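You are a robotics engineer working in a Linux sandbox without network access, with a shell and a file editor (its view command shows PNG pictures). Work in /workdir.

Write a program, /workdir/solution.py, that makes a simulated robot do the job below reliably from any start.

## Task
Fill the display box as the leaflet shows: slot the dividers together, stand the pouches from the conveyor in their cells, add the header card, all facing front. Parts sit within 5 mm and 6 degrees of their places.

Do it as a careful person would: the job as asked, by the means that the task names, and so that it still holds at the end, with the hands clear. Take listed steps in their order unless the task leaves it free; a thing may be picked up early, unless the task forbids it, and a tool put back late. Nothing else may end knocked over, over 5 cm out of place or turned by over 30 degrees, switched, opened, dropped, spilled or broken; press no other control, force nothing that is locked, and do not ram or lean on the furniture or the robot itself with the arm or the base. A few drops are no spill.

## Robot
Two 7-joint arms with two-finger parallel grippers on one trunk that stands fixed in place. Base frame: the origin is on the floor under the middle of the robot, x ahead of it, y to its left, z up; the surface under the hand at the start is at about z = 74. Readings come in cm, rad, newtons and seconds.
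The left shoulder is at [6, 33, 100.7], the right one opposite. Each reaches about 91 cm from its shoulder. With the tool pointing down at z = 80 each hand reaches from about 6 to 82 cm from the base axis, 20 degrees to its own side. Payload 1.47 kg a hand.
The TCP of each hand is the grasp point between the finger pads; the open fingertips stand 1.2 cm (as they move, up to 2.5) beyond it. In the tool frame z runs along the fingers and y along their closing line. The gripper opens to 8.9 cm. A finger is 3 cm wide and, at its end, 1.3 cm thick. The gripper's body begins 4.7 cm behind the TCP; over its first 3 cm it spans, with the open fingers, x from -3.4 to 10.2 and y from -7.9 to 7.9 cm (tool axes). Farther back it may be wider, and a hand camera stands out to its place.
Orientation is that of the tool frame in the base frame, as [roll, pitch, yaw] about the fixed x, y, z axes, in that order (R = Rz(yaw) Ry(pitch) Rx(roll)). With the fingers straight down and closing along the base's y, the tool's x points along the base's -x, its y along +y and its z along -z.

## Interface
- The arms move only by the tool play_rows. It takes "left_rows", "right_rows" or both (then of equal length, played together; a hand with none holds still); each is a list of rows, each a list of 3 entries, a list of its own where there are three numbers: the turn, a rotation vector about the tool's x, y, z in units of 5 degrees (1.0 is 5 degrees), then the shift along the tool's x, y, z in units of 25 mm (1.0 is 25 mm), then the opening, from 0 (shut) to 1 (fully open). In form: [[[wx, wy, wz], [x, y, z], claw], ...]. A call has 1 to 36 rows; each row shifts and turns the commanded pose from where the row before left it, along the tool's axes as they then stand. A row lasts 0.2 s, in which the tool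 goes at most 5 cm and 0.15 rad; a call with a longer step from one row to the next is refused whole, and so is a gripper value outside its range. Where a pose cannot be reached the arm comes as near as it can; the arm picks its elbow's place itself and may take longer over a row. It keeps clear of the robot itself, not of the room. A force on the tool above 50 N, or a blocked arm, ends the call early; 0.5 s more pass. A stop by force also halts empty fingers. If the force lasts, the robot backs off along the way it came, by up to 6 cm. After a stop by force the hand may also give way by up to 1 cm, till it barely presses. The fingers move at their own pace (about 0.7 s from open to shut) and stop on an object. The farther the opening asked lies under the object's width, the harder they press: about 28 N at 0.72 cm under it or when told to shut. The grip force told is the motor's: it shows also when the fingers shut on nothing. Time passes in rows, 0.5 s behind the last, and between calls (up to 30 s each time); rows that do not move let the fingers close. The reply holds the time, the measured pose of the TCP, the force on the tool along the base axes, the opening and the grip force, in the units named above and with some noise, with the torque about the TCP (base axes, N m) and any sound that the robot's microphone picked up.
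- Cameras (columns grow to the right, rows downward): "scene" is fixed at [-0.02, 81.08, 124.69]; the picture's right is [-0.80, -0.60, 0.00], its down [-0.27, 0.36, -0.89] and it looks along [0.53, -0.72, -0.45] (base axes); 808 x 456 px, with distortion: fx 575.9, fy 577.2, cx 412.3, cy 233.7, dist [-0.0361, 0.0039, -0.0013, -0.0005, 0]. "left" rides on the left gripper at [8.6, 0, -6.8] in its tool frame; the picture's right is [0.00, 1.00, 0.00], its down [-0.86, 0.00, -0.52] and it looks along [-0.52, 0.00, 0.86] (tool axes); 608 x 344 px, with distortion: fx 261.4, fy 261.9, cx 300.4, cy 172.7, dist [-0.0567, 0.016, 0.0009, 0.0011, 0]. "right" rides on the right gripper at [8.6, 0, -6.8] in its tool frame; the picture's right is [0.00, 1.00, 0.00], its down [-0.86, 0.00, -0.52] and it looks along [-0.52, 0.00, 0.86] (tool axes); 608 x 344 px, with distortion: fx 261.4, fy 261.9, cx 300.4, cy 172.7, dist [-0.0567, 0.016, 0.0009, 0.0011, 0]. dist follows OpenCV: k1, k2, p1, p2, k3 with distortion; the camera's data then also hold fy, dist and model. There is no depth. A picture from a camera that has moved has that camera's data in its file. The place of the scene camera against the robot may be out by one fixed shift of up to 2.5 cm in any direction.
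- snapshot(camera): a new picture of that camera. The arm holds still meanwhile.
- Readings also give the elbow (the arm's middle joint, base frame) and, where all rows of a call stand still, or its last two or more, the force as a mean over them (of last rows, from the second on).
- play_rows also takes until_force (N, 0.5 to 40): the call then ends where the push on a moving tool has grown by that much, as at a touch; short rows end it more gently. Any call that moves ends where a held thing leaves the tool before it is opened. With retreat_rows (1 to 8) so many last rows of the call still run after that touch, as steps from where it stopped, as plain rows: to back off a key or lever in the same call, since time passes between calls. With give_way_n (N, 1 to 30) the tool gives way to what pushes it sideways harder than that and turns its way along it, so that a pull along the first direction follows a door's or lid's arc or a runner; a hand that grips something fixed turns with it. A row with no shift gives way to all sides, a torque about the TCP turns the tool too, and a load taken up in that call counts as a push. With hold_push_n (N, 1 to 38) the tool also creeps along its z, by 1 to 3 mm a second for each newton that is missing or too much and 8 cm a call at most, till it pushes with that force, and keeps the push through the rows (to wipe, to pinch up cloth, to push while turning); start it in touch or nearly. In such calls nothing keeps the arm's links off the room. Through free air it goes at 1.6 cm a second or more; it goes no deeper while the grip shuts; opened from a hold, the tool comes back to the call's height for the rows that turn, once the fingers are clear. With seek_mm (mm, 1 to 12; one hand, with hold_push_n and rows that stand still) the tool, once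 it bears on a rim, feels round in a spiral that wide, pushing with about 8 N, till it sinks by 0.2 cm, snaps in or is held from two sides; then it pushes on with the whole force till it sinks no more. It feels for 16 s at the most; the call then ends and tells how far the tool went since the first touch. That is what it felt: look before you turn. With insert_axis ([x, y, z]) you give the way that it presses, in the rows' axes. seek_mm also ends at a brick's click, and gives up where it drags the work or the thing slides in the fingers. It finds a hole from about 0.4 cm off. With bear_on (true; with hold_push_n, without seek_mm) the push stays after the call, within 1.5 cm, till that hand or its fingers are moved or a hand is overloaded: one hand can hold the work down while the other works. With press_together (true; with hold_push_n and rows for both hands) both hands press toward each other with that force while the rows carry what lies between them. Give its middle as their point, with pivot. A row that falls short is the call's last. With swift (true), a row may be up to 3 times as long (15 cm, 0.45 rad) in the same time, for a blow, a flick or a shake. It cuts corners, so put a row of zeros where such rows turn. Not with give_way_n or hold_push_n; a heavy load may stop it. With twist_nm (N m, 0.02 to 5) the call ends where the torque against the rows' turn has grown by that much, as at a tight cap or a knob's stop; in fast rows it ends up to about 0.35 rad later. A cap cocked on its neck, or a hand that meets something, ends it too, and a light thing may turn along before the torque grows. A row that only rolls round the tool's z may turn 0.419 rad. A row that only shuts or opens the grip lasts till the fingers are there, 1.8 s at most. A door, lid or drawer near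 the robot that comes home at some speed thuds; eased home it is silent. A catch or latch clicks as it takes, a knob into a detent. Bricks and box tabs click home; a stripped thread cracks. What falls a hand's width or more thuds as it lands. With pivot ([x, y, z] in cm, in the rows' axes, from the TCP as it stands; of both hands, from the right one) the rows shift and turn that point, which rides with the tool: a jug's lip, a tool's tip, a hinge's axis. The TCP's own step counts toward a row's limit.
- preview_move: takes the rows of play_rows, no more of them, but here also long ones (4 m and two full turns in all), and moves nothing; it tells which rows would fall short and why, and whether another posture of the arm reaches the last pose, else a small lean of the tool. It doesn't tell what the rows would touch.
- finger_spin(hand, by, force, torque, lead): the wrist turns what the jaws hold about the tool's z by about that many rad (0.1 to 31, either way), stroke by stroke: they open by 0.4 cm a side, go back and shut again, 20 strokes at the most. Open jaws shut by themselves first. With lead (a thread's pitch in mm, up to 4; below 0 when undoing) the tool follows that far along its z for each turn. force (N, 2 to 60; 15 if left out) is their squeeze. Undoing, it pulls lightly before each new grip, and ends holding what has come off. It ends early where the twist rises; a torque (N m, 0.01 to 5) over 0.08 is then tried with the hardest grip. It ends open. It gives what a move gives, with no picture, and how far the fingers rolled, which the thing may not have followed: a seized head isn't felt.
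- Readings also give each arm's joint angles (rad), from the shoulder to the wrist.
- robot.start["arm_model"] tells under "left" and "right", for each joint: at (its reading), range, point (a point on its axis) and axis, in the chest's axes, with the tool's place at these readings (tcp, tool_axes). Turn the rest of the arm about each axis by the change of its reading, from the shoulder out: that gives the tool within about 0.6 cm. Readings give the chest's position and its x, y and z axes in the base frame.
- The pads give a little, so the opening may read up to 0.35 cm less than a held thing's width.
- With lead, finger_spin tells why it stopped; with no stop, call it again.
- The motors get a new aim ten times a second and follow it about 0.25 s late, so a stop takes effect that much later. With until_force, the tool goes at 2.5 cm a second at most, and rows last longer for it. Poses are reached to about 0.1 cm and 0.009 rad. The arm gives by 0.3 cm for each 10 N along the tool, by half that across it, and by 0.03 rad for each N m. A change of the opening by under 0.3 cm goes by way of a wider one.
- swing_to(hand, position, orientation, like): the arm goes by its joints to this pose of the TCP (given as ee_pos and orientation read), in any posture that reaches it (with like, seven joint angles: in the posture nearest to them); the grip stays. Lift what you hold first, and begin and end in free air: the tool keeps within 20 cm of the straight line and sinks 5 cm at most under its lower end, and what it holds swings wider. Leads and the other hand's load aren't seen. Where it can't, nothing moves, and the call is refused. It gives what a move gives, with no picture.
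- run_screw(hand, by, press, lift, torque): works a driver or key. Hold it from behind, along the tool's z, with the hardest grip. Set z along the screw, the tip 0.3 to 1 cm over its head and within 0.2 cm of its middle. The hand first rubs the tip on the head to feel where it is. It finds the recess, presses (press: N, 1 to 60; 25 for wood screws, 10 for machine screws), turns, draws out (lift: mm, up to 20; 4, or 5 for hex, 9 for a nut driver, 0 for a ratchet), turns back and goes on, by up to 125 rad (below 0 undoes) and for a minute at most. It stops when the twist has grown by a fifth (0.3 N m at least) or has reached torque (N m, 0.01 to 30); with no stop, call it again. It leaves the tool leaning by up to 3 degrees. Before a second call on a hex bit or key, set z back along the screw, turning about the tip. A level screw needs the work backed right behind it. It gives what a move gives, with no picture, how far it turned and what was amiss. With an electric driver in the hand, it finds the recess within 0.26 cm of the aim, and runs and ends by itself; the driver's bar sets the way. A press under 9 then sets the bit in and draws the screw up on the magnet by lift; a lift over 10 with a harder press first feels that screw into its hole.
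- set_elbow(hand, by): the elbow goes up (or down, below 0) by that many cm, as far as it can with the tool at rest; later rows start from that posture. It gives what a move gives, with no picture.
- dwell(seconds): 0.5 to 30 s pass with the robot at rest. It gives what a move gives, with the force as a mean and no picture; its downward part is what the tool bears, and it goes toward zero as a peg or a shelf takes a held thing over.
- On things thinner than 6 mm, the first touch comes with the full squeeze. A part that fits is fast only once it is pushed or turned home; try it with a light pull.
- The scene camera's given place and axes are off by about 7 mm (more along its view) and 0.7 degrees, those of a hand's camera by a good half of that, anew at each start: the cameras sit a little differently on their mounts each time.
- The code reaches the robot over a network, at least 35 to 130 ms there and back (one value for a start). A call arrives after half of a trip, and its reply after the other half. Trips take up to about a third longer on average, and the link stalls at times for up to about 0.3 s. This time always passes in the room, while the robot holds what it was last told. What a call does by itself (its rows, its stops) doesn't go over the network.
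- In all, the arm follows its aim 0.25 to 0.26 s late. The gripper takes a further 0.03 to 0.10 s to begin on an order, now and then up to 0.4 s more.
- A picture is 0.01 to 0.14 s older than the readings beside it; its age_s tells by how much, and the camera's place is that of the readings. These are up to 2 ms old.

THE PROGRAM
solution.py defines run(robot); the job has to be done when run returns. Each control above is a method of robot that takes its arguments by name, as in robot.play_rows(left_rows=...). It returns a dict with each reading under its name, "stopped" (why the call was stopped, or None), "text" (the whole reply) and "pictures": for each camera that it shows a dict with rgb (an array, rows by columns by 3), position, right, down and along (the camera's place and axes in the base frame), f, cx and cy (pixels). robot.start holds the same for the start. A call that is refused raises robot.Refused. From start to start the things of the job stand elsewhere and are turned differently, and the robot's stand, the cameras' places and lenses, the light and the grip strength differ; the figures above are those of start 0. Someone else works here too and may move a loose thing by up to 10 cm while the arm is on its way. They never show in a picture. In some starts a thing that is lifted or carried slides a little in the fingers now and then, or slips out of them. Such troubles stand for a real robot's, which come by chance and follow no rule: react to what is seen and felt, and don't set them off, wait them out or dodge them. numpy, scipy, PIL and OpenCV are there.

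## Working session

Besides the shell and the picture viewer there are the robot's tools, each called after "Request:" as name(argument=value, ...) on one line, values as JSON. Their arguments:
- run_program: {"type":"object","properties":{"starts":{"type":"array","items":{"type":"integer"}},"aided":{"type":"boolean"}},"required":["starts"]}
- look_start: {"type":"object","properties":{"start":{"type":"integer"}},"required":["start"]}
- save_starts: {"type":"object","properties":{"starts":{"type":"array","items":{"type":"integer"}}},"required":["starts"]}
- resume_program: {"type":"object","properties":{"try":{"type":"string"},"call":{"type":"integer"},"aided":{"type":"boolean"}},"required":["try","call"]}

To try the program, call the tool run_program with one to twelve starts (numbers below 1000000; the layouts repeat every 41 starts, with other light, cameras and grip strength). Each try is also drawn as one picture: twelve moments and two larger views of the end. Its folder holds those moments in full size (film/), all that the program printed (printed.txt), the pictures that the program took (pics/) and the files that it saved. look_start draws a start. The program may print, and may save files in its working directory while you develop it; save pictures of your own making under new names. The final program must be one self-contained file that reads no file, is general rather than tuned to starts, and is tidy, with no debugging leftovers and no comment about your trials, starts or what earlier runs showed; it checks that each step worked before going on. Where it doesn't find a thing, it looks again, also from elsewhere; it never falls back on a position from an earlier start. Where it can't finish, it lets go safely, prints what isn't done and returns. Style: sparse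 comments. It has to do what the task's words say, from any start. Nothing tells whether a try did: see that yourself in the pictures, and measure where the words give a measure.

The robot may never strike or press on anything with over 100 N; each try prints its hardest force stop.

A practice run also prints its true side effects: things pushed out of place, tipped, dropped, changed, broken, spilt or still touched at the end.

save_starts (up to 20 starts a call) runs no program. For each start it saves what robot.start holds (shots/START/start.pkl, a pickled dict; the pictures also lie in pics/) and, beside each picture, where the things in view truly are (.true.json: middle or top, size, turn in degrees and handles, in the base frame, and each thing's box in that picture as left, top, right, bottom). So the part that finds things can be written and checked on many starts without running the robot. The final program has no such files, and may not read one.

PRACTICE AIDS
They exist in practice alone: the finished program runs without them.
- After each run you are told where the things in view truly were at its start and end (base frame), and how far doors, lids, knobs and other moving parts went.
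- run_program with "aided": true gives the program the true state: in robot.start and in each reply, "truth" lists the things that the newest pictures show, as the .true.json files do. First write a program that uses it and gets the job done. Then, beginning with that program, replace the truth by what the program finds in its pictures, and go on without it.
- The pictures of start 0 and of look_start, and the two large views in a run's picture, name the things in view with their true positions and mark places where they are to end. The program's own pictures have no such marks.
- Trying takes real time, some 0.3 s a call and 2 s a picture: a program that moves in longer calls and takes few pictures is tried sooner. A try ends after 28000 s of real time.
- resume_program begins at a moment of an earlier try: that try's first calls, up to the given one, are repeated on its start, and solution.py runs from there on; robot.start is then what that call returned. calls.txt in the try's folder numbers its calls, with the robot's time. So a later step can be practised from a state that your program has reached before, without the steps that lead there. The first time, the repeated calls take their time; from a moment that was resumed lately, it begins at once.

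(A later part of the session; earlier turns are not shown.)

```bash
cd /workdir && cat src/g_job.py
```

```text
Plan = collections.namedtuple("Plan", "cost arm grasp coming going goal put")
# The way into each place as (x, y, z, roll) of the part's lower left corner, and the force that ends it.
# The header feels for the back wall, then with that corner for the side wall.
ENTRIES = {
    "pouch": ([(0, 0, z, 0) for z in (7, 5.8, 3.5, 1.3, -0.6)], 3),
    "header card": ([(-0.5, -0.45, 8.4, 2), (-0.5, -0.45, 7, 2), (-0.4, -0.45, 6, 2), (0.25, -0.45, 5.9, 2), (0.25, -0.45, 5.1, 2),
                     (0.25, 0.35, 5.1, 2), (0.22, 0.33, 4.7, 0.5), (0.2, 0.2, 3.6, 0), (0.05, 0, 1.5, 0), (0, 0, -0.5, 0)], 8),
    **dict.fromkeys(("long divider", "short divider"), ([(0, 0, z, 0) for z in (7, 6.2, 5.4, 4.6, 3.8, 1.2, -0.5)], 10))}


class Job(Workplace):
    def assign(self):
        """Gives each part its place in the box's frame, and the order of the leaflet."""
        def across(thing):
            return self.box.local(thing.p)

        longs, shorts = (sorted(self.cards[k:k + 2], key=lambda t: across(t)[0]) for k in (0, 2))
        for k, sign in enumerate((1, -1)):
            longs[k].place = np.array([sign * ROW_PITCH / 2, 0, FLOOR + 2.75]), EYE3
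            shorts[k].place = np.array([0, sign * COLUMN_PITCH / 2, FLOOR + 2.75]), turn("z", 90)
        rows = [[], [], []]
        for column, flavour in enumerate(FLAVOURS):
            same = sorted((t for t in self.pouches if flavour in t.colours), key=lambda t: -across(t)[1])
            for row, pouch in enumerate(same):
                pouch.place = np.array([(1 - row) * ROW_PITCH, (1 - column) * COLUMN_PITCH, FLOOR + 5.5]), EYE3
                rows[row].append(pouch)
        for thing in self.cards + self.pouches:
            thing.home = thing.p, thing.R
        header = self.cards[4]
        header.place = np.array([BACK_FACE - 0.25, 0, FLOOR + 9]), EYE3
        return longs + shorts + [t for row in rows for t in sorted(row, key=lambda t: abs(across(t)[1]))] + [header]

    def goals(self, thing):
        """The part's place in the base frame; a divider may go either way round."""
        p, R = self.box.world(thing.place[0]), self.box.R @ thing.place[1]
        return [(p, R), (p, R @ turn("z", 180))] if "divider" in thing.kind else [(p, R)]

    def in_place(self, thing, within):
        return any(np.linalg.norm(thing.p - p) < within and angle_between(thing.R, R) < 11 * within for p, R in self.goals(thing))

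    def endings(self, thing, arm, grasps=None):
        """The grasps with which this arm can put the part in its place: (grasps, costs, openings, goal) for each way round."""
        grasps, rise = grasps or top_pinches(thing.kind), ENTRIES[thing.kind][0][0][2] + 2
        for goal in self.goals(thing):
            going = grasps.opening(*goal, self.surroundings(thing))
            cost = grasps.cost + arm.effort(grasps.poses(arm, *goal), rise)
            able = (going > 0) & np.isfinite(cost)
            if able.any():
                yield grasps[able], cost[able], np.minimum(going[able], 2.2), goal

    def present_grasp(self, arm):
        pose = -arm.hold[1].T @ arm.hold[0], arm.hold[1].T
        return Grasps([(pose, pose, 0.5 * abs(pose[0][1]))], arm.held_width, top_pinches(arm.load.kind).openings)

    def beginnings(self, thing, arm, grasps, whim):
        """For each grasp, the cost of taking the part with it, and the opening to come with."""
        cost = arm.effort(grasps.poses(arm, thing.p, thing.R)) + 0.5 * (arm is not self.arm)
        coming, able = np.zeros(len(cost)), np.isfinite(cost)
        coming[able] = grasps[able].opening(thing.p, thing.R, self.surroundings(thing, self.arms))
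        return np.where(coming > 0, cost + whim * self.rng.random(len(cost)), np.inf), coming

    def direct_plan(self, thing, whim):
        """The easiest way to take the part and put it in its place with one hand. whim varies the choice."""
        plans = []
        for arm in self.arms:
            if arm.load and not arm.is_pinching():
                continue
            for grasps, ending, going, goal in self.endings(thing, arm, arm.load and self.present_grasp(arm)):
                cost, coming = (np.zeros(1), going) if arm.load else self.beginnings(thing, arm, grasps, whim)
                cost += ending + 0.003 * np.abs(grasps.poses(arm, *goal) - grasps.poses(arm, thing.p, thing.R))[:, 3:].sum(1)
                k = cost.argmin()
                plans += [Plan(cost[k], arm, grasps[k], coming[k], going[k], goal, self.insert)] * bool(np.isfinite(cost[k]))
        return min(plans, key=lambda plan: plan.cost, default=None)

    def meeting_effort(self, arm, poses):
        """As the arm's effort, for a tool that has to come from its own side."""
        return arm.effort(poses) + 8 * np.maximum(0.4 + arm.side * attitude(poses)[..., 1, 2], 0)

    def drop_hazard(self, p):
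        """Grows where a part that fell from there would miss the table, or land behind the belt."""
        x = self.bench.local(p)[..., 0]
        return 0.5 * np.maximum(np.maximum(-5.5 - x, x - BELT_MIDDLE - 2), 0)

    def offers(self, thing, arm):
        """Free poses, low and not over the box, in which the arm could hold a part out to the other one; and their costs."""
        n = 5000
        p = self.rng.uniform([-8, -40, 10], [22, 40, 30], (n, 3))
        poses = arm.poses(self.bench.world(p), attitude(self.rng.uniform([0, -65, -65], [360, 65, 65], (n, 3))))
        cost = self.meeting_effort(arm, poses) + 0.12 * p[:, 2] + 2 * ((p[:, 0] < 13) & (np.abs(p[:, 1]) < 18))
        best = np.argsort(cost)[:900]
        best = best[clearance(hand_blocks(FULL_OPEN), poses[best], self.surroundings(thing)) > 1.9]
        return poses[best], cost[best]

    def first_grasps(self, thing, arm, whim):
        """The best ways to pick up a fallen part, as (cost, grasp, opening)."""
        if arm.load:
            return [(0, self.present_grasp(arm)[0], arm.release)]
        ways = []
        for grasps in rescue_grasps(thing.kind):
            cost, coming = self.beginnings(thing, arm, grasps, whim)
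            cost += grasps.cost
            ways += [(cost[k], grasps[k], coming[k]) for k in np.argsort(cost)[:16] if np.isfinite(cost[k])]
        return ways

    def relay_plan(self, thing, whim, givers=None):
        """A way to pick the part up with one hand and hold it out so that the other can put it in its place."""
        plans, fixed = [], self.surroundings(thing)
        for arm in givers or self.arms:
            taker, (poses, offering) = self.partner(arm), self.offers(thing, arm)
            endings = list(self.endings(thing, taker))
            for cost, grasp, opening in self.first_grasps(thing, arm, whim):
                R = attitude(poses) @ grasp.held_R.T
                p = poses[:, :3] - R @ grasp.held_p
                cost = cost + offering + 0.03 * np.linalg.norm(p - thing.p, axis=1) + self.drop_hazard(p)
                free = thing.blocks.room(p, R, fixed) > 1.9
                p, R, cost = p[free], R[free], cost[free]
                giver = hand_blocks(opening).placed(grasp.held_p, grasp.held_R)
                for seconds, ending, _, _ in endings:
                    apart = seconds.opening(np.zeros(3), EYE3, giver, 0.6) > 0
                    for k in [k for k in np.argsort(ending) if apart[k]][:18:3]:
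                        total = cost + ending[k] + self.meeting_effort(taker, seconds[k].poses(taker, p, R))
                        best = np.argsort(total)[:25]
                        best = best[total[best] < min((plan.cost for plan in plans), default=np.inf)]
                        plans += [Plan(total[i], arm, grasp, opening, opening, (p[i], R[i]), self.offer)
                                  for i in best[seconds[k].opening(p[best], R[best], fixed, 1.5) > 0]]
        return min(plans, key=lambda plan: plan.cost, default=None)

    def card_pushes(self, card):
        """Level pushes on the middle of an edge, as (where the fingertip starts, the direction, the fingers' veer, cost).

        Fingers that push with a veer turn the card into line with their face, like a trailer that is backed.
        """
        for axis, sign, veer in itertools.product((1, 2), (-1, 1), (0, -12, 12, -25, 25)):
            outward = sign * card.R[:, axis]
            if abs(outward[2]) < 0.7 and (not veer or abs(card.R[2, 0]) > 0.97):
                way = unit(outward * [-1, -1, 0])
                yield card.p + card.half[axis] * outward - 0.7 * way - 1.1 * UP, way, veer, 0

    def pouch_pushes(self, pouch):
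        """As a card's, but towards the belly from all round; where there is no room beside it, the fingers bear on its slope."""
        belly, skin = pouch.world(-1.8 * UP), pouch.world(pouch.point)
        for way in turn("z", np.arange(0, 360, 22.5)) @ self.bench.R[:, 0]:
            behind = np.where(np.abs((skin - belly) @ np.cross(UP, way)) < 1.7, (belly - skin) @ way, -np.inf)
            for back in (behind.max() + 1.1, behind.max() - 0.8, 0.8):
                spot = belly - back * way
                spot[2] = skin[behind > back - 0.4, 2].max(initial=TABLE + 1) - 0.6
                yield spot, way, 0, 1.5 * (behind.max() + 1.1 - back)

    def slides(self, thing, spot, way, veer, whim):
        """How far such a push can take the part, each with the pose in which it comes to rest."""
        fixed, lengths = self.surroundings(thing), np.arange(0, 30.1 if thing.kind == "pouch" else 18.1, 0.5)
        turns, edge = turn("z", np.clip(2.5 * lengths, 0, abs(veer)) * np.sign(veer)), spot + 0.7 * way
        p, R = edge + lengths[:, None] * way + turns @ (thing.p - edge), turns @ thing.R
        room, fall = thing.core.room(p + 0.3 * UP, R, fixed), fixed.hit(p + 0.3 * UP, -UP, 0)
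        yielding = min(0.4 + 0.1 * whim, 1) if thing.kind == "pouch" else 0.02 * abs(veer)
        free = np.minimum.accumulate(room) > np.clip(room[0] - 0.15, -0.4, 0.05) - yielding
        x, y, z = self.bench.local(p).T
        free &= (fall < 7) & (x > TABLE_EDGE + 3.5) & (np.abs(y) < 54) & ((x < max(x[0] + 0.1, 8)) | (z > BELT_TOP))
        free &= ((np.abs(2.5 * lengths - abs(veer) - 4) < 4) | (veer == 0)) & (lengths > 1)
        for k in np.flatnonzero(free)[::-max(4, free.sum() // 6)]:
            rest = p[k] + (0.3 + thing.half[0] - fall[k]) * UP, tipped(R[k], UP)
            yield lengths[k], rest if thing.core.room(rest[0] + 0.2 * UP, rest[1], fixed)[0] > 0.1 else (p[k], R[k])

    def stroke(self, thing, spot, way, veer, length):
        """The best way to make that push with shut fingers: (cost, arm, first pose, last pose)."""
        fixed, aside, hand = self.surroundings(thing), np.cross(UP, way), hand_blocks(0)
        loose = Blocks.joined(t.solid() for t in self.others(thing) if t is not self.bench)
        options, asides = [], [(0, 0)] if veer else list(itertools.product((0, -15, 15), (0, -0.9, 0.9)))
        for yaw, forward, (lean, offset) in itertools.product((0, 90, 180, 270), (0, 20), asides):
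            R = turn("z", veer) @ spun(forward * aside) @ spun(lean * way) @ np.array([way, aside, UP]).T @ turn("z", yaw) @ DOWN
            tip = cuboid(-1.5, 1.5, -1.3, 1.3, finger_tip(0), finger_tip(0)) @ R.T
            p = spot + offset * aside - tip.mean(0) - ((tip - tip.mean(0)) @ way).max() * way
            floor = spot[2] + 1.6 - fixed.hit(p + tip + 1.6 * UP, -UP, 0).min()
            p[2] = max(floor, spot[2]) - tip[:, 2].min()
            track = p + np.linspace(0, length + 0.7, 8 + int(length / 3))[:, None] * way
            bites = hand.room(p + 2 * way + 0.12 * UP, R, thing.core.placed(thing.p, thing.R))[0] < 0
            if bites and hand.room(track + 0.45 * UP, R, fixed).min() > 0.3:
                room = min(hand.room(track, R, loose).min(), 1.5)
                cost = 0.05 * (forward + 2 * abs(lean)) + abs(offset) + 3 * (1.5 - room) if room > 0.6 else np.inf
                for arm in self.arms:
                    poses = arm.poses(track, np.tile(R, (len(track), 1, 1)), arm.bearing(track.mean(0)) + 180)
                    options.append((cost + arm.effort(poses).max(), arm, poses[0], poses[-1]))
        return min(options, key=lambda option: option[0], default=(np.inf,))

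    @contextlib.contextmanager
    def supposing(self, thing, pose):
        here, (thing.p, thing.R) = (thing.p, thing.R), pose
        yield
        thing.p, thing.R = here

    def shoves(self, thing, whim):
        """The best pushes that take a lying part to where it can be gripped, or at least into the open."""
        def awkwardness(there):
            with self.supposing(thing, there):
                grips = [way[0] for arm in self.arms for way in self.first_grasps(thing, arm, 0)]
                if grips:
                    return min(grips) - 2 * np.log(len(grips))
                if thing.kind == "pouch":
                    return 60 + np.linalg.norm(self.bench.local(thing.p)[:2] - CLEARINGS, axis=1).min()
                return 60 + (5 - fixed.gaps(thing.solid(), 5)).sum()

        fixed, options = self.surroundings(thing), []
        for *push, doubt in list(self.pouch_pushes(thing) if thing.kind == "pouch" else self.card_pushes(thing)):
            for length, there in list(self.slides(thing, *push, whim))[::-1]:
                cost, *stroke = self.stroke(thing, *push, length)
                if not np.isfinite(cost):
                    break
                options.append((cost + doubt + awkwardness(there) + 0.1 * length + whim * self.rng.random(), *stroke, there))
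        return sorted(options, key=lambda option: option[0])[:3]

    def shove(self, thing, whim):
        soft = thing.kind == "pouch"
        for _, arm, first, last, there in self.shoves(thing, whim):
            self.use(arm)
            arm.opening = 0
            if self.travel(arm, raised(first, 4)):
                arm.move(raised(first, 0.8 + soft), step=0.6, until_force=3)
                glides = not arm.move(raised(first, -0.15), step=0.08, until_force=2) and not soft
                if arm.aim[2] < first[2] + 0.3 + soft:
                    feel = {"until_force": 15, "hold_push_n": 2} if glides else {"until_force": 7}
                    arm.move(np.r_[last[:2], arm.aim[2], last[3:]], step=0.5, **feel)
                    thing.p, thing.R = there
                arm.move(arm.aim + 0.4 * unit(first - last), raised(arm.aim + 0.4 * unit(first - last), 4.5), step=1)
                return True
        return False

    def take(self, thing, pictures, plan):
        """Comes up to the part, looks once more and grips it. A hand that held it out lets go."""
        arm, grasp = plan.arm, plan.grasp
        self.use(arm)
        arm.opening = plan.coming
        planned = grasp.poses(arm, thing.p, thing.R)
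        if not self.travel(arm, backed(planned, 4)):
            return False
        close = self.snap(arm, thing)
        if not self.has_stayed(thing, close):
            return False
        if thing.kind != "pouch" and not self.blends_in(thing):
            refine(thing, pictures + [close], self.others(thing), 0.5 * (thing.play if self.is_standing(thing) else ANYHOW))
        if self.is_standing(thing) and not self.in_box(thing):
            thing.home = thing.p, thing.R
        pose = grasp.poses(arm, thing.p, thing.R)
        if grasp.plunge and abs(pose[5]) < 5:
            pose[5] = 0
        if np.abs(pose - planned)[:3].max() > 1.2 or not arm.move(backed(pose, 3), pose, step=0.6, until_force=5):
            arm.move(backed(arm.aim, 3))
            return False
        arm.settle(pose, 0.12)
        if grasp.plunge:
            arm.move(backed(arm.aim, -grasp.plunge), step=0.1, until_force=4)
        width = arm.grip(0)
        if not max(0.1, grasp.width - 1.2) < width < grasp.width + 0.9 + angle_between(grasp.R, grasp.held_R) / 25:
            arm.release = plan.coming
            self.let_go(arm)
            return False
        p, R = arm.frame()
        miss = ((thing.p - p) @ R + grasp.p @ grasp.R) * [1, 0, 1]
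        giver, self.grips = self.holder(), self.grips + 1
        arm.load, arm.hold = thing, (miss - grasp.held_p @ grasp.held_R, grasp.held_R.T)
        arm.held_width = min(width, grasp.width + 0.3)
        if giver:
            self.let_go(giver)
            self.park(giver)
        return True

    def follow_load(self, arm):
        p, R = arm.frame()
        arm.load.p, arm.load.R = p + R @ arm.hold[0], R @ arm.hold[1]

    def holding_at(self, arm, p, R):
        """The tool's pose that has its load at this pose."""
        tool = R @ arm.hold[1].T
        return arm.poses(p - tool @ arm.hold[0], tool)

    def lift(self, arm, load, obstacles):
        """A pose in which the load is clear: straight above, or up along its own face where it lies under something."""
        face, lengths, options = arm.load.R[:, 0], np.arange(1.5, 20, 0.5), []
        for way, merit in ((UP, 1.0), (UP - face * face[2], 0.0))[:1 + (0.15 < abs(face[2]) < 0.93)]:
            lifts = arm.aim + lengths[:, None] * np.r_[unit(way), 0, 0, 0]
            room = np.minimum(clearance(load, lifts, obstacles), MARGIN)
            scraping = np.minimum.accumulate(np.minimum(clearance(arm.load.core.placed(*arm.hold), lifts, self.bench.solid()), 0))
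            merit = merit + np.minimum(room, 4 * room) + 6 * scraping - 0.08 * lengths - 3 * np.maximum(arm.strain(lifts), 0)
            options.append((merit.max(), lifts[merit.argmax()]))
        return max(options, key=lambda option: option[0])[1]

    def carry(self, arm, goal):
        """Lifts the load clear and takes it to the goal, low over what is beneath; a load that starts aslant, by feel."""
        def toll(p):
            x, _, z = np.moveaxis(self.bench.local(p - tool_above), -1, 0)
            return 1 + 0.25 * np.maximum(z - BELT_TOP * (x > 15), 0) + self.drop_hazard(p - tool_above)

        thing = arm.load
        load, obstacles = thing.blocks.swollen([0, 0.5, 0.7]).placed(*arm.hold), self.obstacles(arm, thing)
        for retry in (False, True):
            self.follow_load(arm)
            tool_above = arm.frame()[0] - [*thing.p[:2], TABLE + thing.foot()]
            guard = {"until_force": 10} if retry or thing.R[2, 2] < 0.99 else {}
            lifted = self.lift(arm, load, obstacles)
            corners = Router(arm, lifted, goal, Blocks.joined([hand_blocks(arm.held_width), load]), obstacles, toll).corners()
            if arm.move(lifted, step=1) and corners is not None and arm.move(*corners, step=2.5, **guard):
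                return True
            if arm.has_lost():
                break
        return False

    def lower(self, arm, poses, force):
        """Down by way of these poses, steering as it goes. Gives the height at which it ended."""
        for k, pose in enumerate(poses, 1):
            if not arm.move(pose, step=0.15 if k == len(poses) else 0.3, until_force=force):
                break
        return arm.measured()[2]

    def way_in(self, arm, p, R):
        """The tool's poses that lead its load into the place at this pose."""
        corner, poses = arm.load.half * [0, 1, -1], []
        for *offset, roll in ENTRIES[arm.load.kind][0]:
            rolled = R @ turn("x", -roll)
            poses.append(self.holding_at(arm, p + self.box.R @ offset + (R - rolled) @ corner, rolled))
        return poses

    def insert(self, arm, goal):
        """Takes the load to its place and lowers it in; where it catches on the way in, tries a little to the side."""
        thing = arm.load
        way = min(range(len(self.goals(thing))), key=lambda k: angle_between(self.goals(thing)[k][1], goal[1]))
        if not self.carry(arm, self.way_in(arm, *goal)[0]):
            return False
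        for attempt, nudge in enumerate([(0, 0), (0, 0), (0, 0.15), (0, -0.15), (0.15, 0), (-0.15, 0), (0, 0.3), (0, -0.3)]):
            if attempt < 2:
                self.follow_load(arm)
                self.track_box(arm)
            p, R = self.goals(thing)[way]
            hover, *poses = self.way_in(arm, p + R @ [*nudge, 0], R)
            arm.settle(hover)
            height = self.lower(arm, poses, ENTRIES[thing.kind][1]) - self.holding_at(arm, p, R)[2]
            if arm.has_lost() or height < 1.5:
                return not arm.has_lost()
            arm.move(np.r_[arm.aim[:2], hover[2], arm.aim[3:]], hover, step=1)
            in_slots = thing.kind == "short divider" and height < 2.4
            if attempt and not thing.caught and not in_slots:
                break
        thing.caught = True
        return False

    def press_home(self, arm, thing):
        """Presses on a divider's top edge with shut fingers; true if the edge is as low as it should be."""
        touch = np.r_[self.goals(thing)[0][0] + (thing.half[2] + finger_tip(0)) * UP, arm.aim[3], 0, 0]
        arm.opening = 0
        over = raised(arm.aim, max(0, touch[2] + 1.6 - arm.aim[2]))
        arm.move(over, np.r_[touch[:2], over[2], touch[3:]])
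        height = self.lower(arm, [raised(touch, z) for z in (1.6, 0.6, -0.8)], 8) - touch[2]
        arm.move(raised(touch, max(height, 0) + 3), step=1.5)
        return abs(height) < 0.3

    def offer(self, arm, goal):
        return self.carry(arm, self.holding_at(arm, *goal))

    def put_aside(self, arm):
        """Lowers the load till it touches, where it came from, else on a free spot, at worst where it is; and lets go."""
        thing, n = arm.load, 300
        fixed, hand = self.surroundings(thing), hand_blocks(arm.release)
        x, level = (np.full(n, BELT_MIDDLE), BELT_TOP) if thing.kind == "pouch" else (self.rng.uniform(-4, 5, n), 0)
        p = self.bench.world(np.c_[x, self.rng.uniform(-52, 52 - 2 * level, n), np.full(n, level + thing.half[2])])
        spots = [(thing.home, 0.3)] + [(spot, 1.9) for spot in zip(p, turn("z", self.rng.uniform(-90, 90, n)))]
        for (p, R), margin in spots:
            pose = self.holding_at(arm, p, R)
            if (np.isfinite(arm.effort(pose)) and clearance(hand, pose, fixed)[0] > 0.2
                    and thing.blocks.room(p + 2.5 * UP, R, fixed)[0] > margin):
                if self.carry(arm, raised(pose, 3)):
                    arm.settle(raised(pose, 3))
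                break
        if not arm.has_lost():
            self.follow_load(arm)
            arm.move(raised(arm.aim, -1 - thing.foot()), step=0.25, until_force=3)
        self.follow_load(arm)
        if np.linalg.norm(thing.p - p) < 0.6:
            thing.p, thing.R = p, R
        else:
            thing.fallen = True
        self.let_go(arm)

    def bring(self, thing, plan):
        """Takes the gripped part to the plan's goal and tells whether it should be there.

        One that won't go in is held out to be looked at, or else put aside.
        """
        arm, origin = plan.arm, (thing.p, thing.R)
        arm.release = plan.going
        arrived = plan.put(arm, plan.goal)
        self.follow_load(arm)
        if arrived and plan.put == self.offer:
            return True
        if not arrived and not arm.has_lost():
            showing = plan.put == self.insert and self.relay_plan(thing, 1, [arm])
            if showing:
                self.bring(thing, showing)
            else:
                self.put_aside(arm)
            if plan.put == self.insert:
                self.remeasure_box()
            return False
        self.let_go(arm)
        for spot in (plan.goal, origin):
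            if plan.put == self.insert and np.linalg.norm((spot[0] - thing.p)[:2]) < 1.5:
                thing.p, thing.R = spot
                return spot is plan.goal
        thing.fallen = True
        return False

    def check_hold(self, arm):
        """Learns from pictures how the part sits in the hand that holds it out. Gives the pictures."""
        thing, pictures = arm.load, []
        self.follow_load(arm)
        for _ in range(2):
            pictures += self.look(thing, pictures)
        arm.play([arm.aim])
        if arm.has_lost():
            self.let_go(arm)
            return self.hunt(thing, pictures)
        squeezed = thing.kind == "pouch" and arm.held_width > 3.8
        for fits in (lambda: self.confirm(thing, pictures, ANYHOW / 2), lambda: self.pin_down(thing, pictures, thing.R)):
            if not squeezed and fits():
                p, R = arm.frame()
                offset, axes = (thing.p - p) @ R, R.T @ thing.R
                if arm.is_pinching():
                    offset, axes = offset * [1, 0, 1], tipped(axes, EYE3[1])
                arm.hold = offset, axes
                break
            self.follow_load(arm)
        return pictures

    def fit(self, thing):
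        """Gets one part into its place, whatever it takes on the way."""
        misses = doubts = 0
        for attempt in range(20):
            pictures = self.check_hold(self.holder()) if self.holder() else self.locate(thing)
            if self.in_place(thing, 0.42 if thing.kind == "header card" else min(0.28 + 0.03 * attempt, 0.4)):
                return
            while self.strayed and not self.holder():
                self.locate(self.strayed[0])
            plan = self.direct_plan(thing, misses) or self.relay_plan(thing, misses)
            if self.holder() and (plan is None or misses % 3 == 2):
                self.put_aside(self.holder())
                misses += 1
            elif plan is None:
                misses += 1
                if (misses > 2 or not any(self.first_grasps(thing, arm, 0) for arm in self.arms)) and not self.shove(thing, misses):
                    thing.fallen, doubts = True, doubts + 1
                    if doubts > 2:
                        raise Stuck(f"a {thing.name} can't be reached")
            elif not plan.arm.load and not self.take(thing, pictures, plan):
                misses += 1
            elif not self.bring(thing, plan):
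                misses += bool(self.holder())
            elif plan.put == self.insert and "divider" in thing.kind:
                if self.press_home(plan.arm, thing):
                    return
                thing.fallen = True
        raise Stuck(f"a {thing.name} won't go into its place")

    def recheck_pouches(self, pouches):
        """Looks over the filled box, and refits the pouches that no longer sit right."""
        for _ in range(3):
            pictures = []
            for pouch in pouches[::2]:
                pictures += self.look(pouch, pictures[-1:], (22, 28))
            for pouch in pouches:
                before = pouch.p, pouch.R
                pouch.done = self.is_standing(pouch) and self.confirm(pouch, pictures, STANDING / 2) and self.in_place(pouch, 0.4)
                if not pouch.done:
                    pouch.p, pouch.R = before
            grips = self.grips
            for pouch in pouches:
                if not pouch.done:
                    self.fit(pouch)
                    pouch.done = True
            if self.grips == grips:
                return

    def work(self):
        self.survey()
        order = self.assign()
        for thing in order:
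            if thing.kind == "header card":
                self.recheck_pouches([t for t in order if t.kind == "pouch"])
            grips = self.grips
            self.fit(thing)
            thing.done = True
        if self.grips > grips + 1:
            self.recheck_pouches([t for t in order if t.kind == "pouch"])

    def withdraw(self):
        """Puts down what is still held and takes both hands clear."""
        if self.holder():
            self.put_aside(self.holder())
        for arm in sorted(self.arms, key=lambda arm: arm is not self.arm):
            self.park(arm)


def run(robot):
    job = Job(robot)
    for step in (job.work, job.withdraw):
        try:
            step()
        except (Stuck, robot.Refused) as trouble:
            print("Stopped:", trouble)
    missing = [thing.name for thing in job.cards + job.pouches if not thing.done]
    print("Not in place: " + ", ".join(missing) if missing else "The display box is filled.")
```

```bash
cd /workdir && cat src/f_job.py
```

```text
class Stuck(Exception):
    """The job can't go on."""


CALIBRATION_POSES = [(0, -3, 18, 90, 0), (0, 8, 21, 90, 5), (-2, 0, 23, 180, 22), (0, -8, 21, 270, 5), (0, 3, 18, 270, 0)]


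class Workplace:
    """What stands where, and the arms that go and look."""

    def __init__(self, robot):
        self.robot, self.rng = robot, np.random.default_rng(0)
        self.arms = [Arm(robot, "left"), Arm(robot, "right")]
        self.arm = None
        self.box, self.fixtures = make_box(), make_fixtures()
        self.bench, _, self.panel = self.fixtures
        self.cards = [make_divider(kind) for kind in ("long divider", "short divider") for _ in range(2)] + [make_header()]
        self.pouches = [make_pouch(flavour) for flavour in FLAVOURS for _ in range(3)]
        self.unsurveyed = Blocks.spanning((10.5, 25.5, -62, 52, 0, 17), (4, 8, 17, 44, 0, 19), (-7, 7, 17, 44, 0, 6.5),
                                          (-5, 5, -35, -19, 0, 6.5))
        self.strayed, self.grips = [], 0

    def others(self, thing=None):
        return [t for t in (self.box, *self.fixtures, *self.cards, *self.pouches) if t is not thing and t.p is not None]

    def partner(self, arm):
        return self.arms[arm is self.arms[0]]

    def holder(self):
        return next((arm for arm in self.arms if arm.load), None)

    def surroundings(self, thing, hands=()):
        """All but the thing, with those of these hands that hold something."""
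        return Blocks.joined([t.solid() for t in self.others(thing)] + [arm.solid() for arm in hands if arm.load])

    def obstacles(self, arm, but=None):
        sets = [self.surroundings(but), self.partner(arm).solid()]
        if self.box.p is not None:
            sets.append(self.unsurveyed.placed(self.bench.p, self.bench.R))
        return Blocks.joined(sets)

    def picture_of(self, arm, shot):
        fingers = finger_blocks(float(arm.read("width"))).placed(*arm.frame())
        return Picture(shot, arm.mount, Blocks.joined([fingers, self.partner(arm).solid()]))

    def snap(self, arm, subject=None):
        """A new picture; other pouches that it doesn't show where they should be are noted."""
        picture = self.picture_of(arm, self.robot.snapshot(camera=arm.name)["pictures"][arm.name])
        for pouch in self.pouches:
            if pouch.p is not None and pouch not in (subject, *(a.load for a in self.arms)) and pouch not in self.strayed:
                due, share = agreement(pouch, [picture], self.others(pouch))
                if due > 500 and share < 0.3:
                    self.strayed.append(pouch)
        return picture

    def travel(self, arm, goal):
        """Takes the empty hand to the goal."""
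        def go(to):
            blocks = Blocks.joined([hand_blocks(arm.opening), finger_blocks(float(arm.read("width")))])
            corners = Router(arm, arm.aim, to, blocks, self.obstacles(arm)).corners()
            return corners and arm.move(*corners)

        for _ in range(3):
            if arm.is_wound():
                if go(arm.rest):
                    arm.unwind()
            elif abs(arm.roll() - arm.posture(arm.aim)[1]) > 14 and clearance(hand_blocks(arm.opening), arm.aim, self.obstacles(arm)) > 1:
                arm.last = self.robot.set_elbow(hand=arm.name, by=30 if arm.read("elbow")[2] > arm.shoulder[2] - 10 else 50)
            arrived = go(goal)
            if arrived or arrived is None:
                return bool(arrived)
        return False

    def park(self, arm):
        if np.linalg.norm(arm.aim[:3] - arm.rest[:3]) > 3 and not self.travel(arm, arm.rest):
            raise Stuck(f"the {arm.name} arm can't get out of the way")

    def use(self, arm):
        self.arm = arm
        if self.partner(arm).load is None:
            self.park(self.partner(arm))

    def let_go(self, arm):
        arm.load = None
        arm.grip(arm.release)
        arm.move(backed(arm.aim, 4.5), step=1.5)

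    def look(self, thing, unlike=(), distances=None, arms=None):
        """Goes where the thing shows well and takes a picture. Gives a list with that picture, if any."""
        distances = distances or (19, 17 + 1.5 * thing.radius)
        screens = self.surroundings(thing, self.arms)
        options = []
        for arm in arms or [arm for arm in self.arms if not arm.load]:
            obstacles = Blocks.joined([screens, thing.solid(), self.unsurveyed.placed(self.bench.p, self.bench.R)])
            options += [(merit - 0.5 * (arm is not self.arm), pose, arm)
                        for merit, pose in viewpoints(arm, self.partner(arm), thing, distances, obstacles, screens, unlike, self.rng)]
        for _, pose, arm in sorted(options, key=lambda option: -option[0]):
            self.use(arm)
            arm.opening = FULL_OPEN
            if self.travel(arm, pose):
                return [self.snap(arm, thing)]
        return []

    def find_box(self):
        pictures = [self.picture_of(arm, self.robot.start["pictures"][arm.name]) for arm in self.arms]
        lookouts = [(arm, [x, arm.side * y, 114, 180, 30, 0]) for x, y in ((38, 22), (50, 35)) for arm in self.arms]
        while True:
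            evidence, n = Evidence(self.box, pictures, []), 3000
            guesses = evidence.colour_guesses(turn("z", self.rng.uniform(-40, 40, n)), np.full(n, TABLE), self.rng)
            found = evidence.search(guesses, lambda p: np.hypot(p[:, 0] - 45, p[:, 1]) < 45, [1.5, 1.5, 0, 0, 0, 8], self.rng, [8])
            if found:
                _, self.box.p, self.box.R = found[0]
                due, share = np.transpose([agreement(self.box, [picture], []) for picture in pictures])
                if due @ (share > 0.9) > max(6000, 0.45 * due.sum()):
                    return self.fit_box(pictures, [2, 2, 0.003, 0.003, 0.003, 5])
            self.box.p = None
            if not lookouts:
                raise Stuck("the box is not in sight")
            arm, pose = lookouts.pop(0)
            self.travel(arm, np.array(pose, float))
            pictures.append(self.snap(arm))

    def fit_box(self, pictures, slack, least=0, **options):
        """Fits the box, unless less than the least share of edges then agrees. Gives that share.

        What is in the box goes along, and during the survey so does the bench.
        """
        parts, before = [t for t in self.others(self.box) if t not in self.fixtures], (self.box.p, self.box.R)
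        inside = [(t, self.box.local(t.p), self.box.R.T @ t.R) for t in parts if t.done]
        share = refine(self.box, pictures, parts, slack, **options)
        if share < least:
            self.box.p, self.box.R = before
        for thing, p, R in inside:
            thing.p, thing.R = self.box.world(p), self.box.R @ R
        for fixture in [self.panel] if self.grips else self.fixtures:
            fixture.p, fixture.R = self.box.p, self.box.R
        return share

    def track_box(self, arm):
        """The box has a little play between its stops."""
        self.fit_box([self.snap(arm)], [0.04, 0.04, 0.002, 0.002, 0.002, 0.1], 0.5, reaches=(3, 2.5))

    def remeasure_box(self):
        """A part that catches can lift the box out of its stops."""
        pictures = []
        for _ in range(4):
            pictures += self.look(self.box, pictures, (27, 40))
        if self.fit_box(pictures, [0.15, 0.15, 0.002, 0.002, 0.002, 0.3], 0.7, reaches=(4, 2.5)) < 0.7:
            self.fit_box(pictures, [1, 1, 0.3, 1.5, 1.5, 3], 0.75, reaches=(20, 14, 8, 4, 2.5))

    def calibrate(self, arm):
        """Pictures of the box from all round, which tell how this camera sits on its mount."""
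        self.use(arm)
        arm.opening, pictures = FULL_OPEN, []
        for x, y, z, yaw, tilt in CALIBRATION_POSES[::arm.side]:
            pose = arm.poses(self.box.world(np.array([x, y, z])), self.box.R @ attitude([yaw, tilt, 0]))
            while arm.strain(pose) > -1.5 and pose[0] > 25:
                pose[:2] += unit(arm.shoulder[:2] - pose[:2])
            if self.travel(arm, pose):
                pictures.append(self.snap(arm))
        return pictures

    def survey(self):
        """Finds the box, the cameras' corrections and every part."""
        self.find_box()
        stations = {self.arms[1]: [(18, -12), (18, -40), (0, -27)], self.arms[0]: [(18, 13), (18, 38), (-1, 30)]}
        boxed, pictures = [], []
        for arm in stations:
            boxed += self.calibrate(arm)
            share = self.fit_box(boxed, [1, 1, 0.003, 0.003, 0.003, 2], mounts=[a.mount for a in self.arms], reaches=(14, 8, 4, 2.5, 2.5))
            if share < 0.6:
                raise Stuck("the box can't be measured")
            pictures += self.scan(stations[arm], [], [arm])
        pictures += [boxed[k] for k in (1, 3, -4, -2)]
        for _ in range(3):
            for thing in self.cards[::-1][:1] + self.cards[:4] + self.pouches:
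                if thing.p is None:
                    self.find_delivered(thing, pictures)
            missing = [t for t in self.cards + self.pouches if t.p is None]
            if not missing:
                self.unsurveyed = Blocks.spanning()
                return
            for arm in stations:
                pictures += self.scan(stations[arm], pictures, [arm])
        raise Stuck(f"a {missing[0].name} is not in sight")

    def scan(self, spots, unlike, arms=None, kind="pouch"):
        """A wide picture of each spot (x, y in the bench's frame) that would frame a part of this kind."""
        probe, pictures = make_part(kind), []
        for x, y in spots:
            probe.p = self.bench.world(np.array([x, y, 5.5 + BELT_TOP * (x > 12)]))
            probe.R = turn("y", 60)
            pictures += self.look(probe, unlike, (30, 36), arms)
        return pictures

    def find_delivered(self, thing, pictures):
        """Finds a pouch that stands on the belt, or a card that stands in a rack."""
        def within(p):
            x, y = self.box.local(p)[:, :2].T
            return (np.abs(x - BELT_MIDDLE) < 7) & (np.abs(y) < 70) if pouch else (np.abs(x) < 11) & (np.abs(np.abs(y) - 35) < 17)

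        pouch, n = thing.kind == "pouch", 2500
        R = self.box.R @ turn("z", self.rng.uniform(-180, 180, n) if pouch else self.rng.normal(0, 2, n))
        level = self.box.p[2] + (BELT_TOP if pouch else RACK_FLOOR)
        freedom = [1, 1, 0, 0, 0, 30] if pouch else [0.8, 1.5, 0, 0, 0, 2]
        evidence = Evidence(thing, pictures, self.others(thing))
        guesses = evidence.colour_guesses(R, np.full(n, level), self.rng)
        for _, thing.p, thing.R in evidence.search(guesses, within, freedom, self.rng, [5])[:2]:
            if self.confirm(thing, pictures, thing.play):
                return
        thing.p = None

    def confirm(self, thing, pictures, slack):
        """Fits a pose that is about right, turns the part round if its print or slots say so, and tells whether all agrees."""
        others = self.others(thing)
        if self.blends_in(thing):
            p, R, scores = Evidence(thing, pictures, others).climb(
                np.tile(thing.p, (3, 1)), np.tile(thing.R, (3, 1, 1)), [0.3, 0.3, 0.3, 3, 3, 3], self.rng)
            thing.p, thing.R = p[scores.argmax()], R[scores.argmax()]
            return scores.max() > 30 + 10 * len(pictures)
        edges = refine(thing, pictures, others, slack)
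        if thing.kind == "pouch":
            R, match = thing.R, likelihood(thing, pictures, others)
            thing.R = R @ turn("z", 180)
            if likelihood(thing, pictures, others) < match + 50:
                thing.R = R
        elif "divider" in thing.kind and slots_shown(thing, pictures) < -0.8:
            thing.R = thing.R @ turn("y", 180)
        due, share = agreement(thing, pictures, others)
        return due > 150 and share > 0.62 and edges > 0.4

    def has_stayed(self, thing, picture):
        """Whether a picture from straight above the part still shows it where it was."""
        others = self.others(thing)
        due, share = agreement(thing, [picture], others)
        if self.in_box(thing) or not self.is_standing(thing):
            return due < 300 or share > 0.4
        shifts = lattice([np.linspace(-3, 3, 9)] * 2 + [[0]]).reshape(-1, 3)
        scores = Evidence(thing, [picture], others).score(thing.p + shifts, np.tile(thing.R, (len(shifts), 1, 1)))
        return due < 300 or share > 0.3 and scores[np.linalg.norm(shifts, axis=1) < 1.2].max() > scores.max() - 1

    def locate(self, thing):
        """Looks closely at where the part should be, and searches if it isn't there. Gives the pictures."""
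        before, pictures = (thing.p, thing.R), []
        if thing in self.strayed:
            self.strayed.remove(thing)
        if thing.fallen:
            return self.hunt(thing, pictures)
        for _ in range(2):
            pictures += self.look(thing, pictures)
        if self.is_standing(thing) and self.confirm(thing, pictures, thing.play):
            return pictures
        thing.p, thing.R = before
        if self.pin_down(thing, pictures, before[1]):
            return pictures
        thing.p, thing.R = before
        return self.hunt(thing, pictures)

    def in_box(self, thing):
        return (np.abs(self.box.local(thing.p)[:2]) < [8, 13]).all()

    def blends_in(self, thing):
        """Whether the part is plain card with the box's card behind it."""
        return "divider" in thing.kind and self.in_box(thing) and self.box.local(thing.p)[2] < RIM + 4

    def level_under(self, thing):
        """The height of what an upright part would stand on there."""
        x, y, _ = self.bench.local(thing.p)
        racked = thing.kind != "pouch" and abs(x) < 7 and 20 < abs(y) < 38
        return FLOOR if self.in_box(thing) else BELT_TOP if abs(x - BELT_MIDDLE) < 6 else RACK_FLOOR if racked else 0

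    def is_standing(self, thing):
        upright = thing.R[2, 2] > (0.9999 if thing.kind == "pouch" else 0.99)
        return upright and abs(thing.p[2] - thing.half[2] - TABLE - self.level_under(thing)) < 0.3 and not self.holder()

    def hunt(self, thing, pictures):
        """Searches for a part, lying or standing, in widening circles round its last known place."""
        last, thing.fallen = (thing.p, thing.R), False
        x, y, z = self.bench.local(thing.p)
        rounds = [[(x, y)] * 2, [(x, y - 14), (x, y + 14), (x - 12, y), (x + 10, y)],
                  [(u, v) for u in (20, -2) for v in (-45, -15, 15, 45)]]
        for spots in rounds:
            thing.p = None
            self.unsurveyed = Blocks.spanning((x - 12, x + 12, y - 12, y + 12, 0, min(z + thing.half[2], 18)))
            for spot in spots:
                pictures = pictures + self.scan([spot], pictures[-2:], kind=thing.kind)
            self.unsurveyed = Blocks.spanning()
            for score, thing.p, thing.R in self.search(thing, pictures, last)[:2]:
                if score < 12:
                    break
                close = self.look(thing)
                close += self.look(thing, close)
                if thing.kind != "pouch":
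                    guess = score, thing.p, thing.R
                    _, thing.p, thing.R = (self.search(thing, close + pictures[-3:], guess[1:]) + [guess])[0]
                if self.pin_down(thing, close + pictures[-3:], last[1]):
                    self.strayed = [t for t in self.strayed if t is not thing]
                    return close
                pictures = pictures + close
        thing.p, thing.R = last
        raise Stuck(f"a {thing.name} is not in sight")

    def plausibility(self, thing, views):
        """Marks down poses in which a loose part would be sunk into the box or bench, or afloat."""
        walls, everything = Blocks.joined([self.box.solid(), self.bench.solid()]), self.surroundings(thing)

        def rate(p, R):
            sunk, afloat = -thing.core.room(p, R, walls), thing.blocks.room(p, R, everything) * (not self.holder())
            return -0.6 * thing.half[1:].prod() * views * np.maximum(np.maximum(sunk, afloat) - 0.4, 0)

        return rate

    def search(self, thing, pictures, last):
        def within(p):
            return ((self.bench.local(p) > [TABLE_EDGE, -65, -1]) & (self.bench.local(p) < [45, 65, 10 + thing.half[2]])).all(1)

        def prior(p, R):
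            return plausible(p, R) - np.clip(4 * (np.linalg.norm((p - last[0])[:, :2], axis=1) - 5), 0, 40) * (thing.kind != "pouch")

        n, rng, plausible = 3000, self.rng, self.plausibility(thing, len(pictures))
        lying = turn("y", rng.choice([-1, 1], n) * (99 if thing.kind == "pouch" else 90))
        alike = last[1] @ spun(rng.normal(size=(n, 3)) * rng.uniform(0, 30, (n, 1)))
        R = np.concatenate([turn("z", rng.uniform(0, 360, n)), turn("z", rng.uniform(0, 360, n)) @ lying,
                            Rot.random(2 * n, rng).as_matrix(), alike])
        levels = TABLE + rng.choice([0, 0, FLOOR, BELT_TOP, BELT_TOP, RACK_TOP], len(R))
        near = last[0] + rng.normal(size=(n, 3)) * rng.uniform(0, 3, (n, 1))
        sunk = np.c_[near[:, :2], levels[:n] - (alike[:, 2] @ thing.hull.T).min(1)]
        evidence = Evidence(thing, pictures, self.others(thing), prior)
        guesses = [(last[0][None], last[1][None]), (near, alike), (sunk, alike), *evidence.crease_guesses(rng),
                   *evidence.colour_guesses(rng.permutation(R), levels, rng)]
        return evidence.search(guesses, within, [1, 1, 1, 14, 14, 14], rng, [24, 4])

    def pin_down(self, thing, pictures, likely):
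        """Settles which way round a roughly found part is and fits it; tells whether all agrees."""
        evidence = Evidence(thing, pictures, self.others(thing), self.plausibility(thing, len(pictures)))
        R = np.array([thing.R @ spun(180 * axis) for axis in (np.zeros(3), *EYE3)] * 2)
        p, R, scores = evidence.climb(np.tile(thing.p, (8, 1)), R, [0.9, 0.9, 0.9, 12, 12, 12], self.rng, rounds=20)
        thing.p, thing.R = p[scores.argmax()], R[scores.argmax()]
        if "divider" in thing.kind and thing.R[:, 2] @ likely[:, 2] < -0.5:
            thing.R = thing.R @ turn("y", 180)
        if not self.confirm(thing, pictures, ANYHOW):
            return False
        standing = TABLE + self.level_under(thing) + thing.half[2]
        if thing.R[2, 2] > 0.996 and abs(thing.p[2] - standing) < 0.5 and not self.holder():
            thing.p[2], thing.R = standing, turn("z", np.degrees(np.arctan2(thing.R[1, 0], thing.R[0, 0])))
            return self.confirm(thing, pictures, thing.play)
        borne = self.holder() or thing.blocks.room(thing.p - 0.5 * UP, thing.R, self.surroundings(thing))[0] < 0.1
        return bool(borne) and thing.core.room(thing.p, thing.R, self.bench.solid())[0] > -0.8
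```

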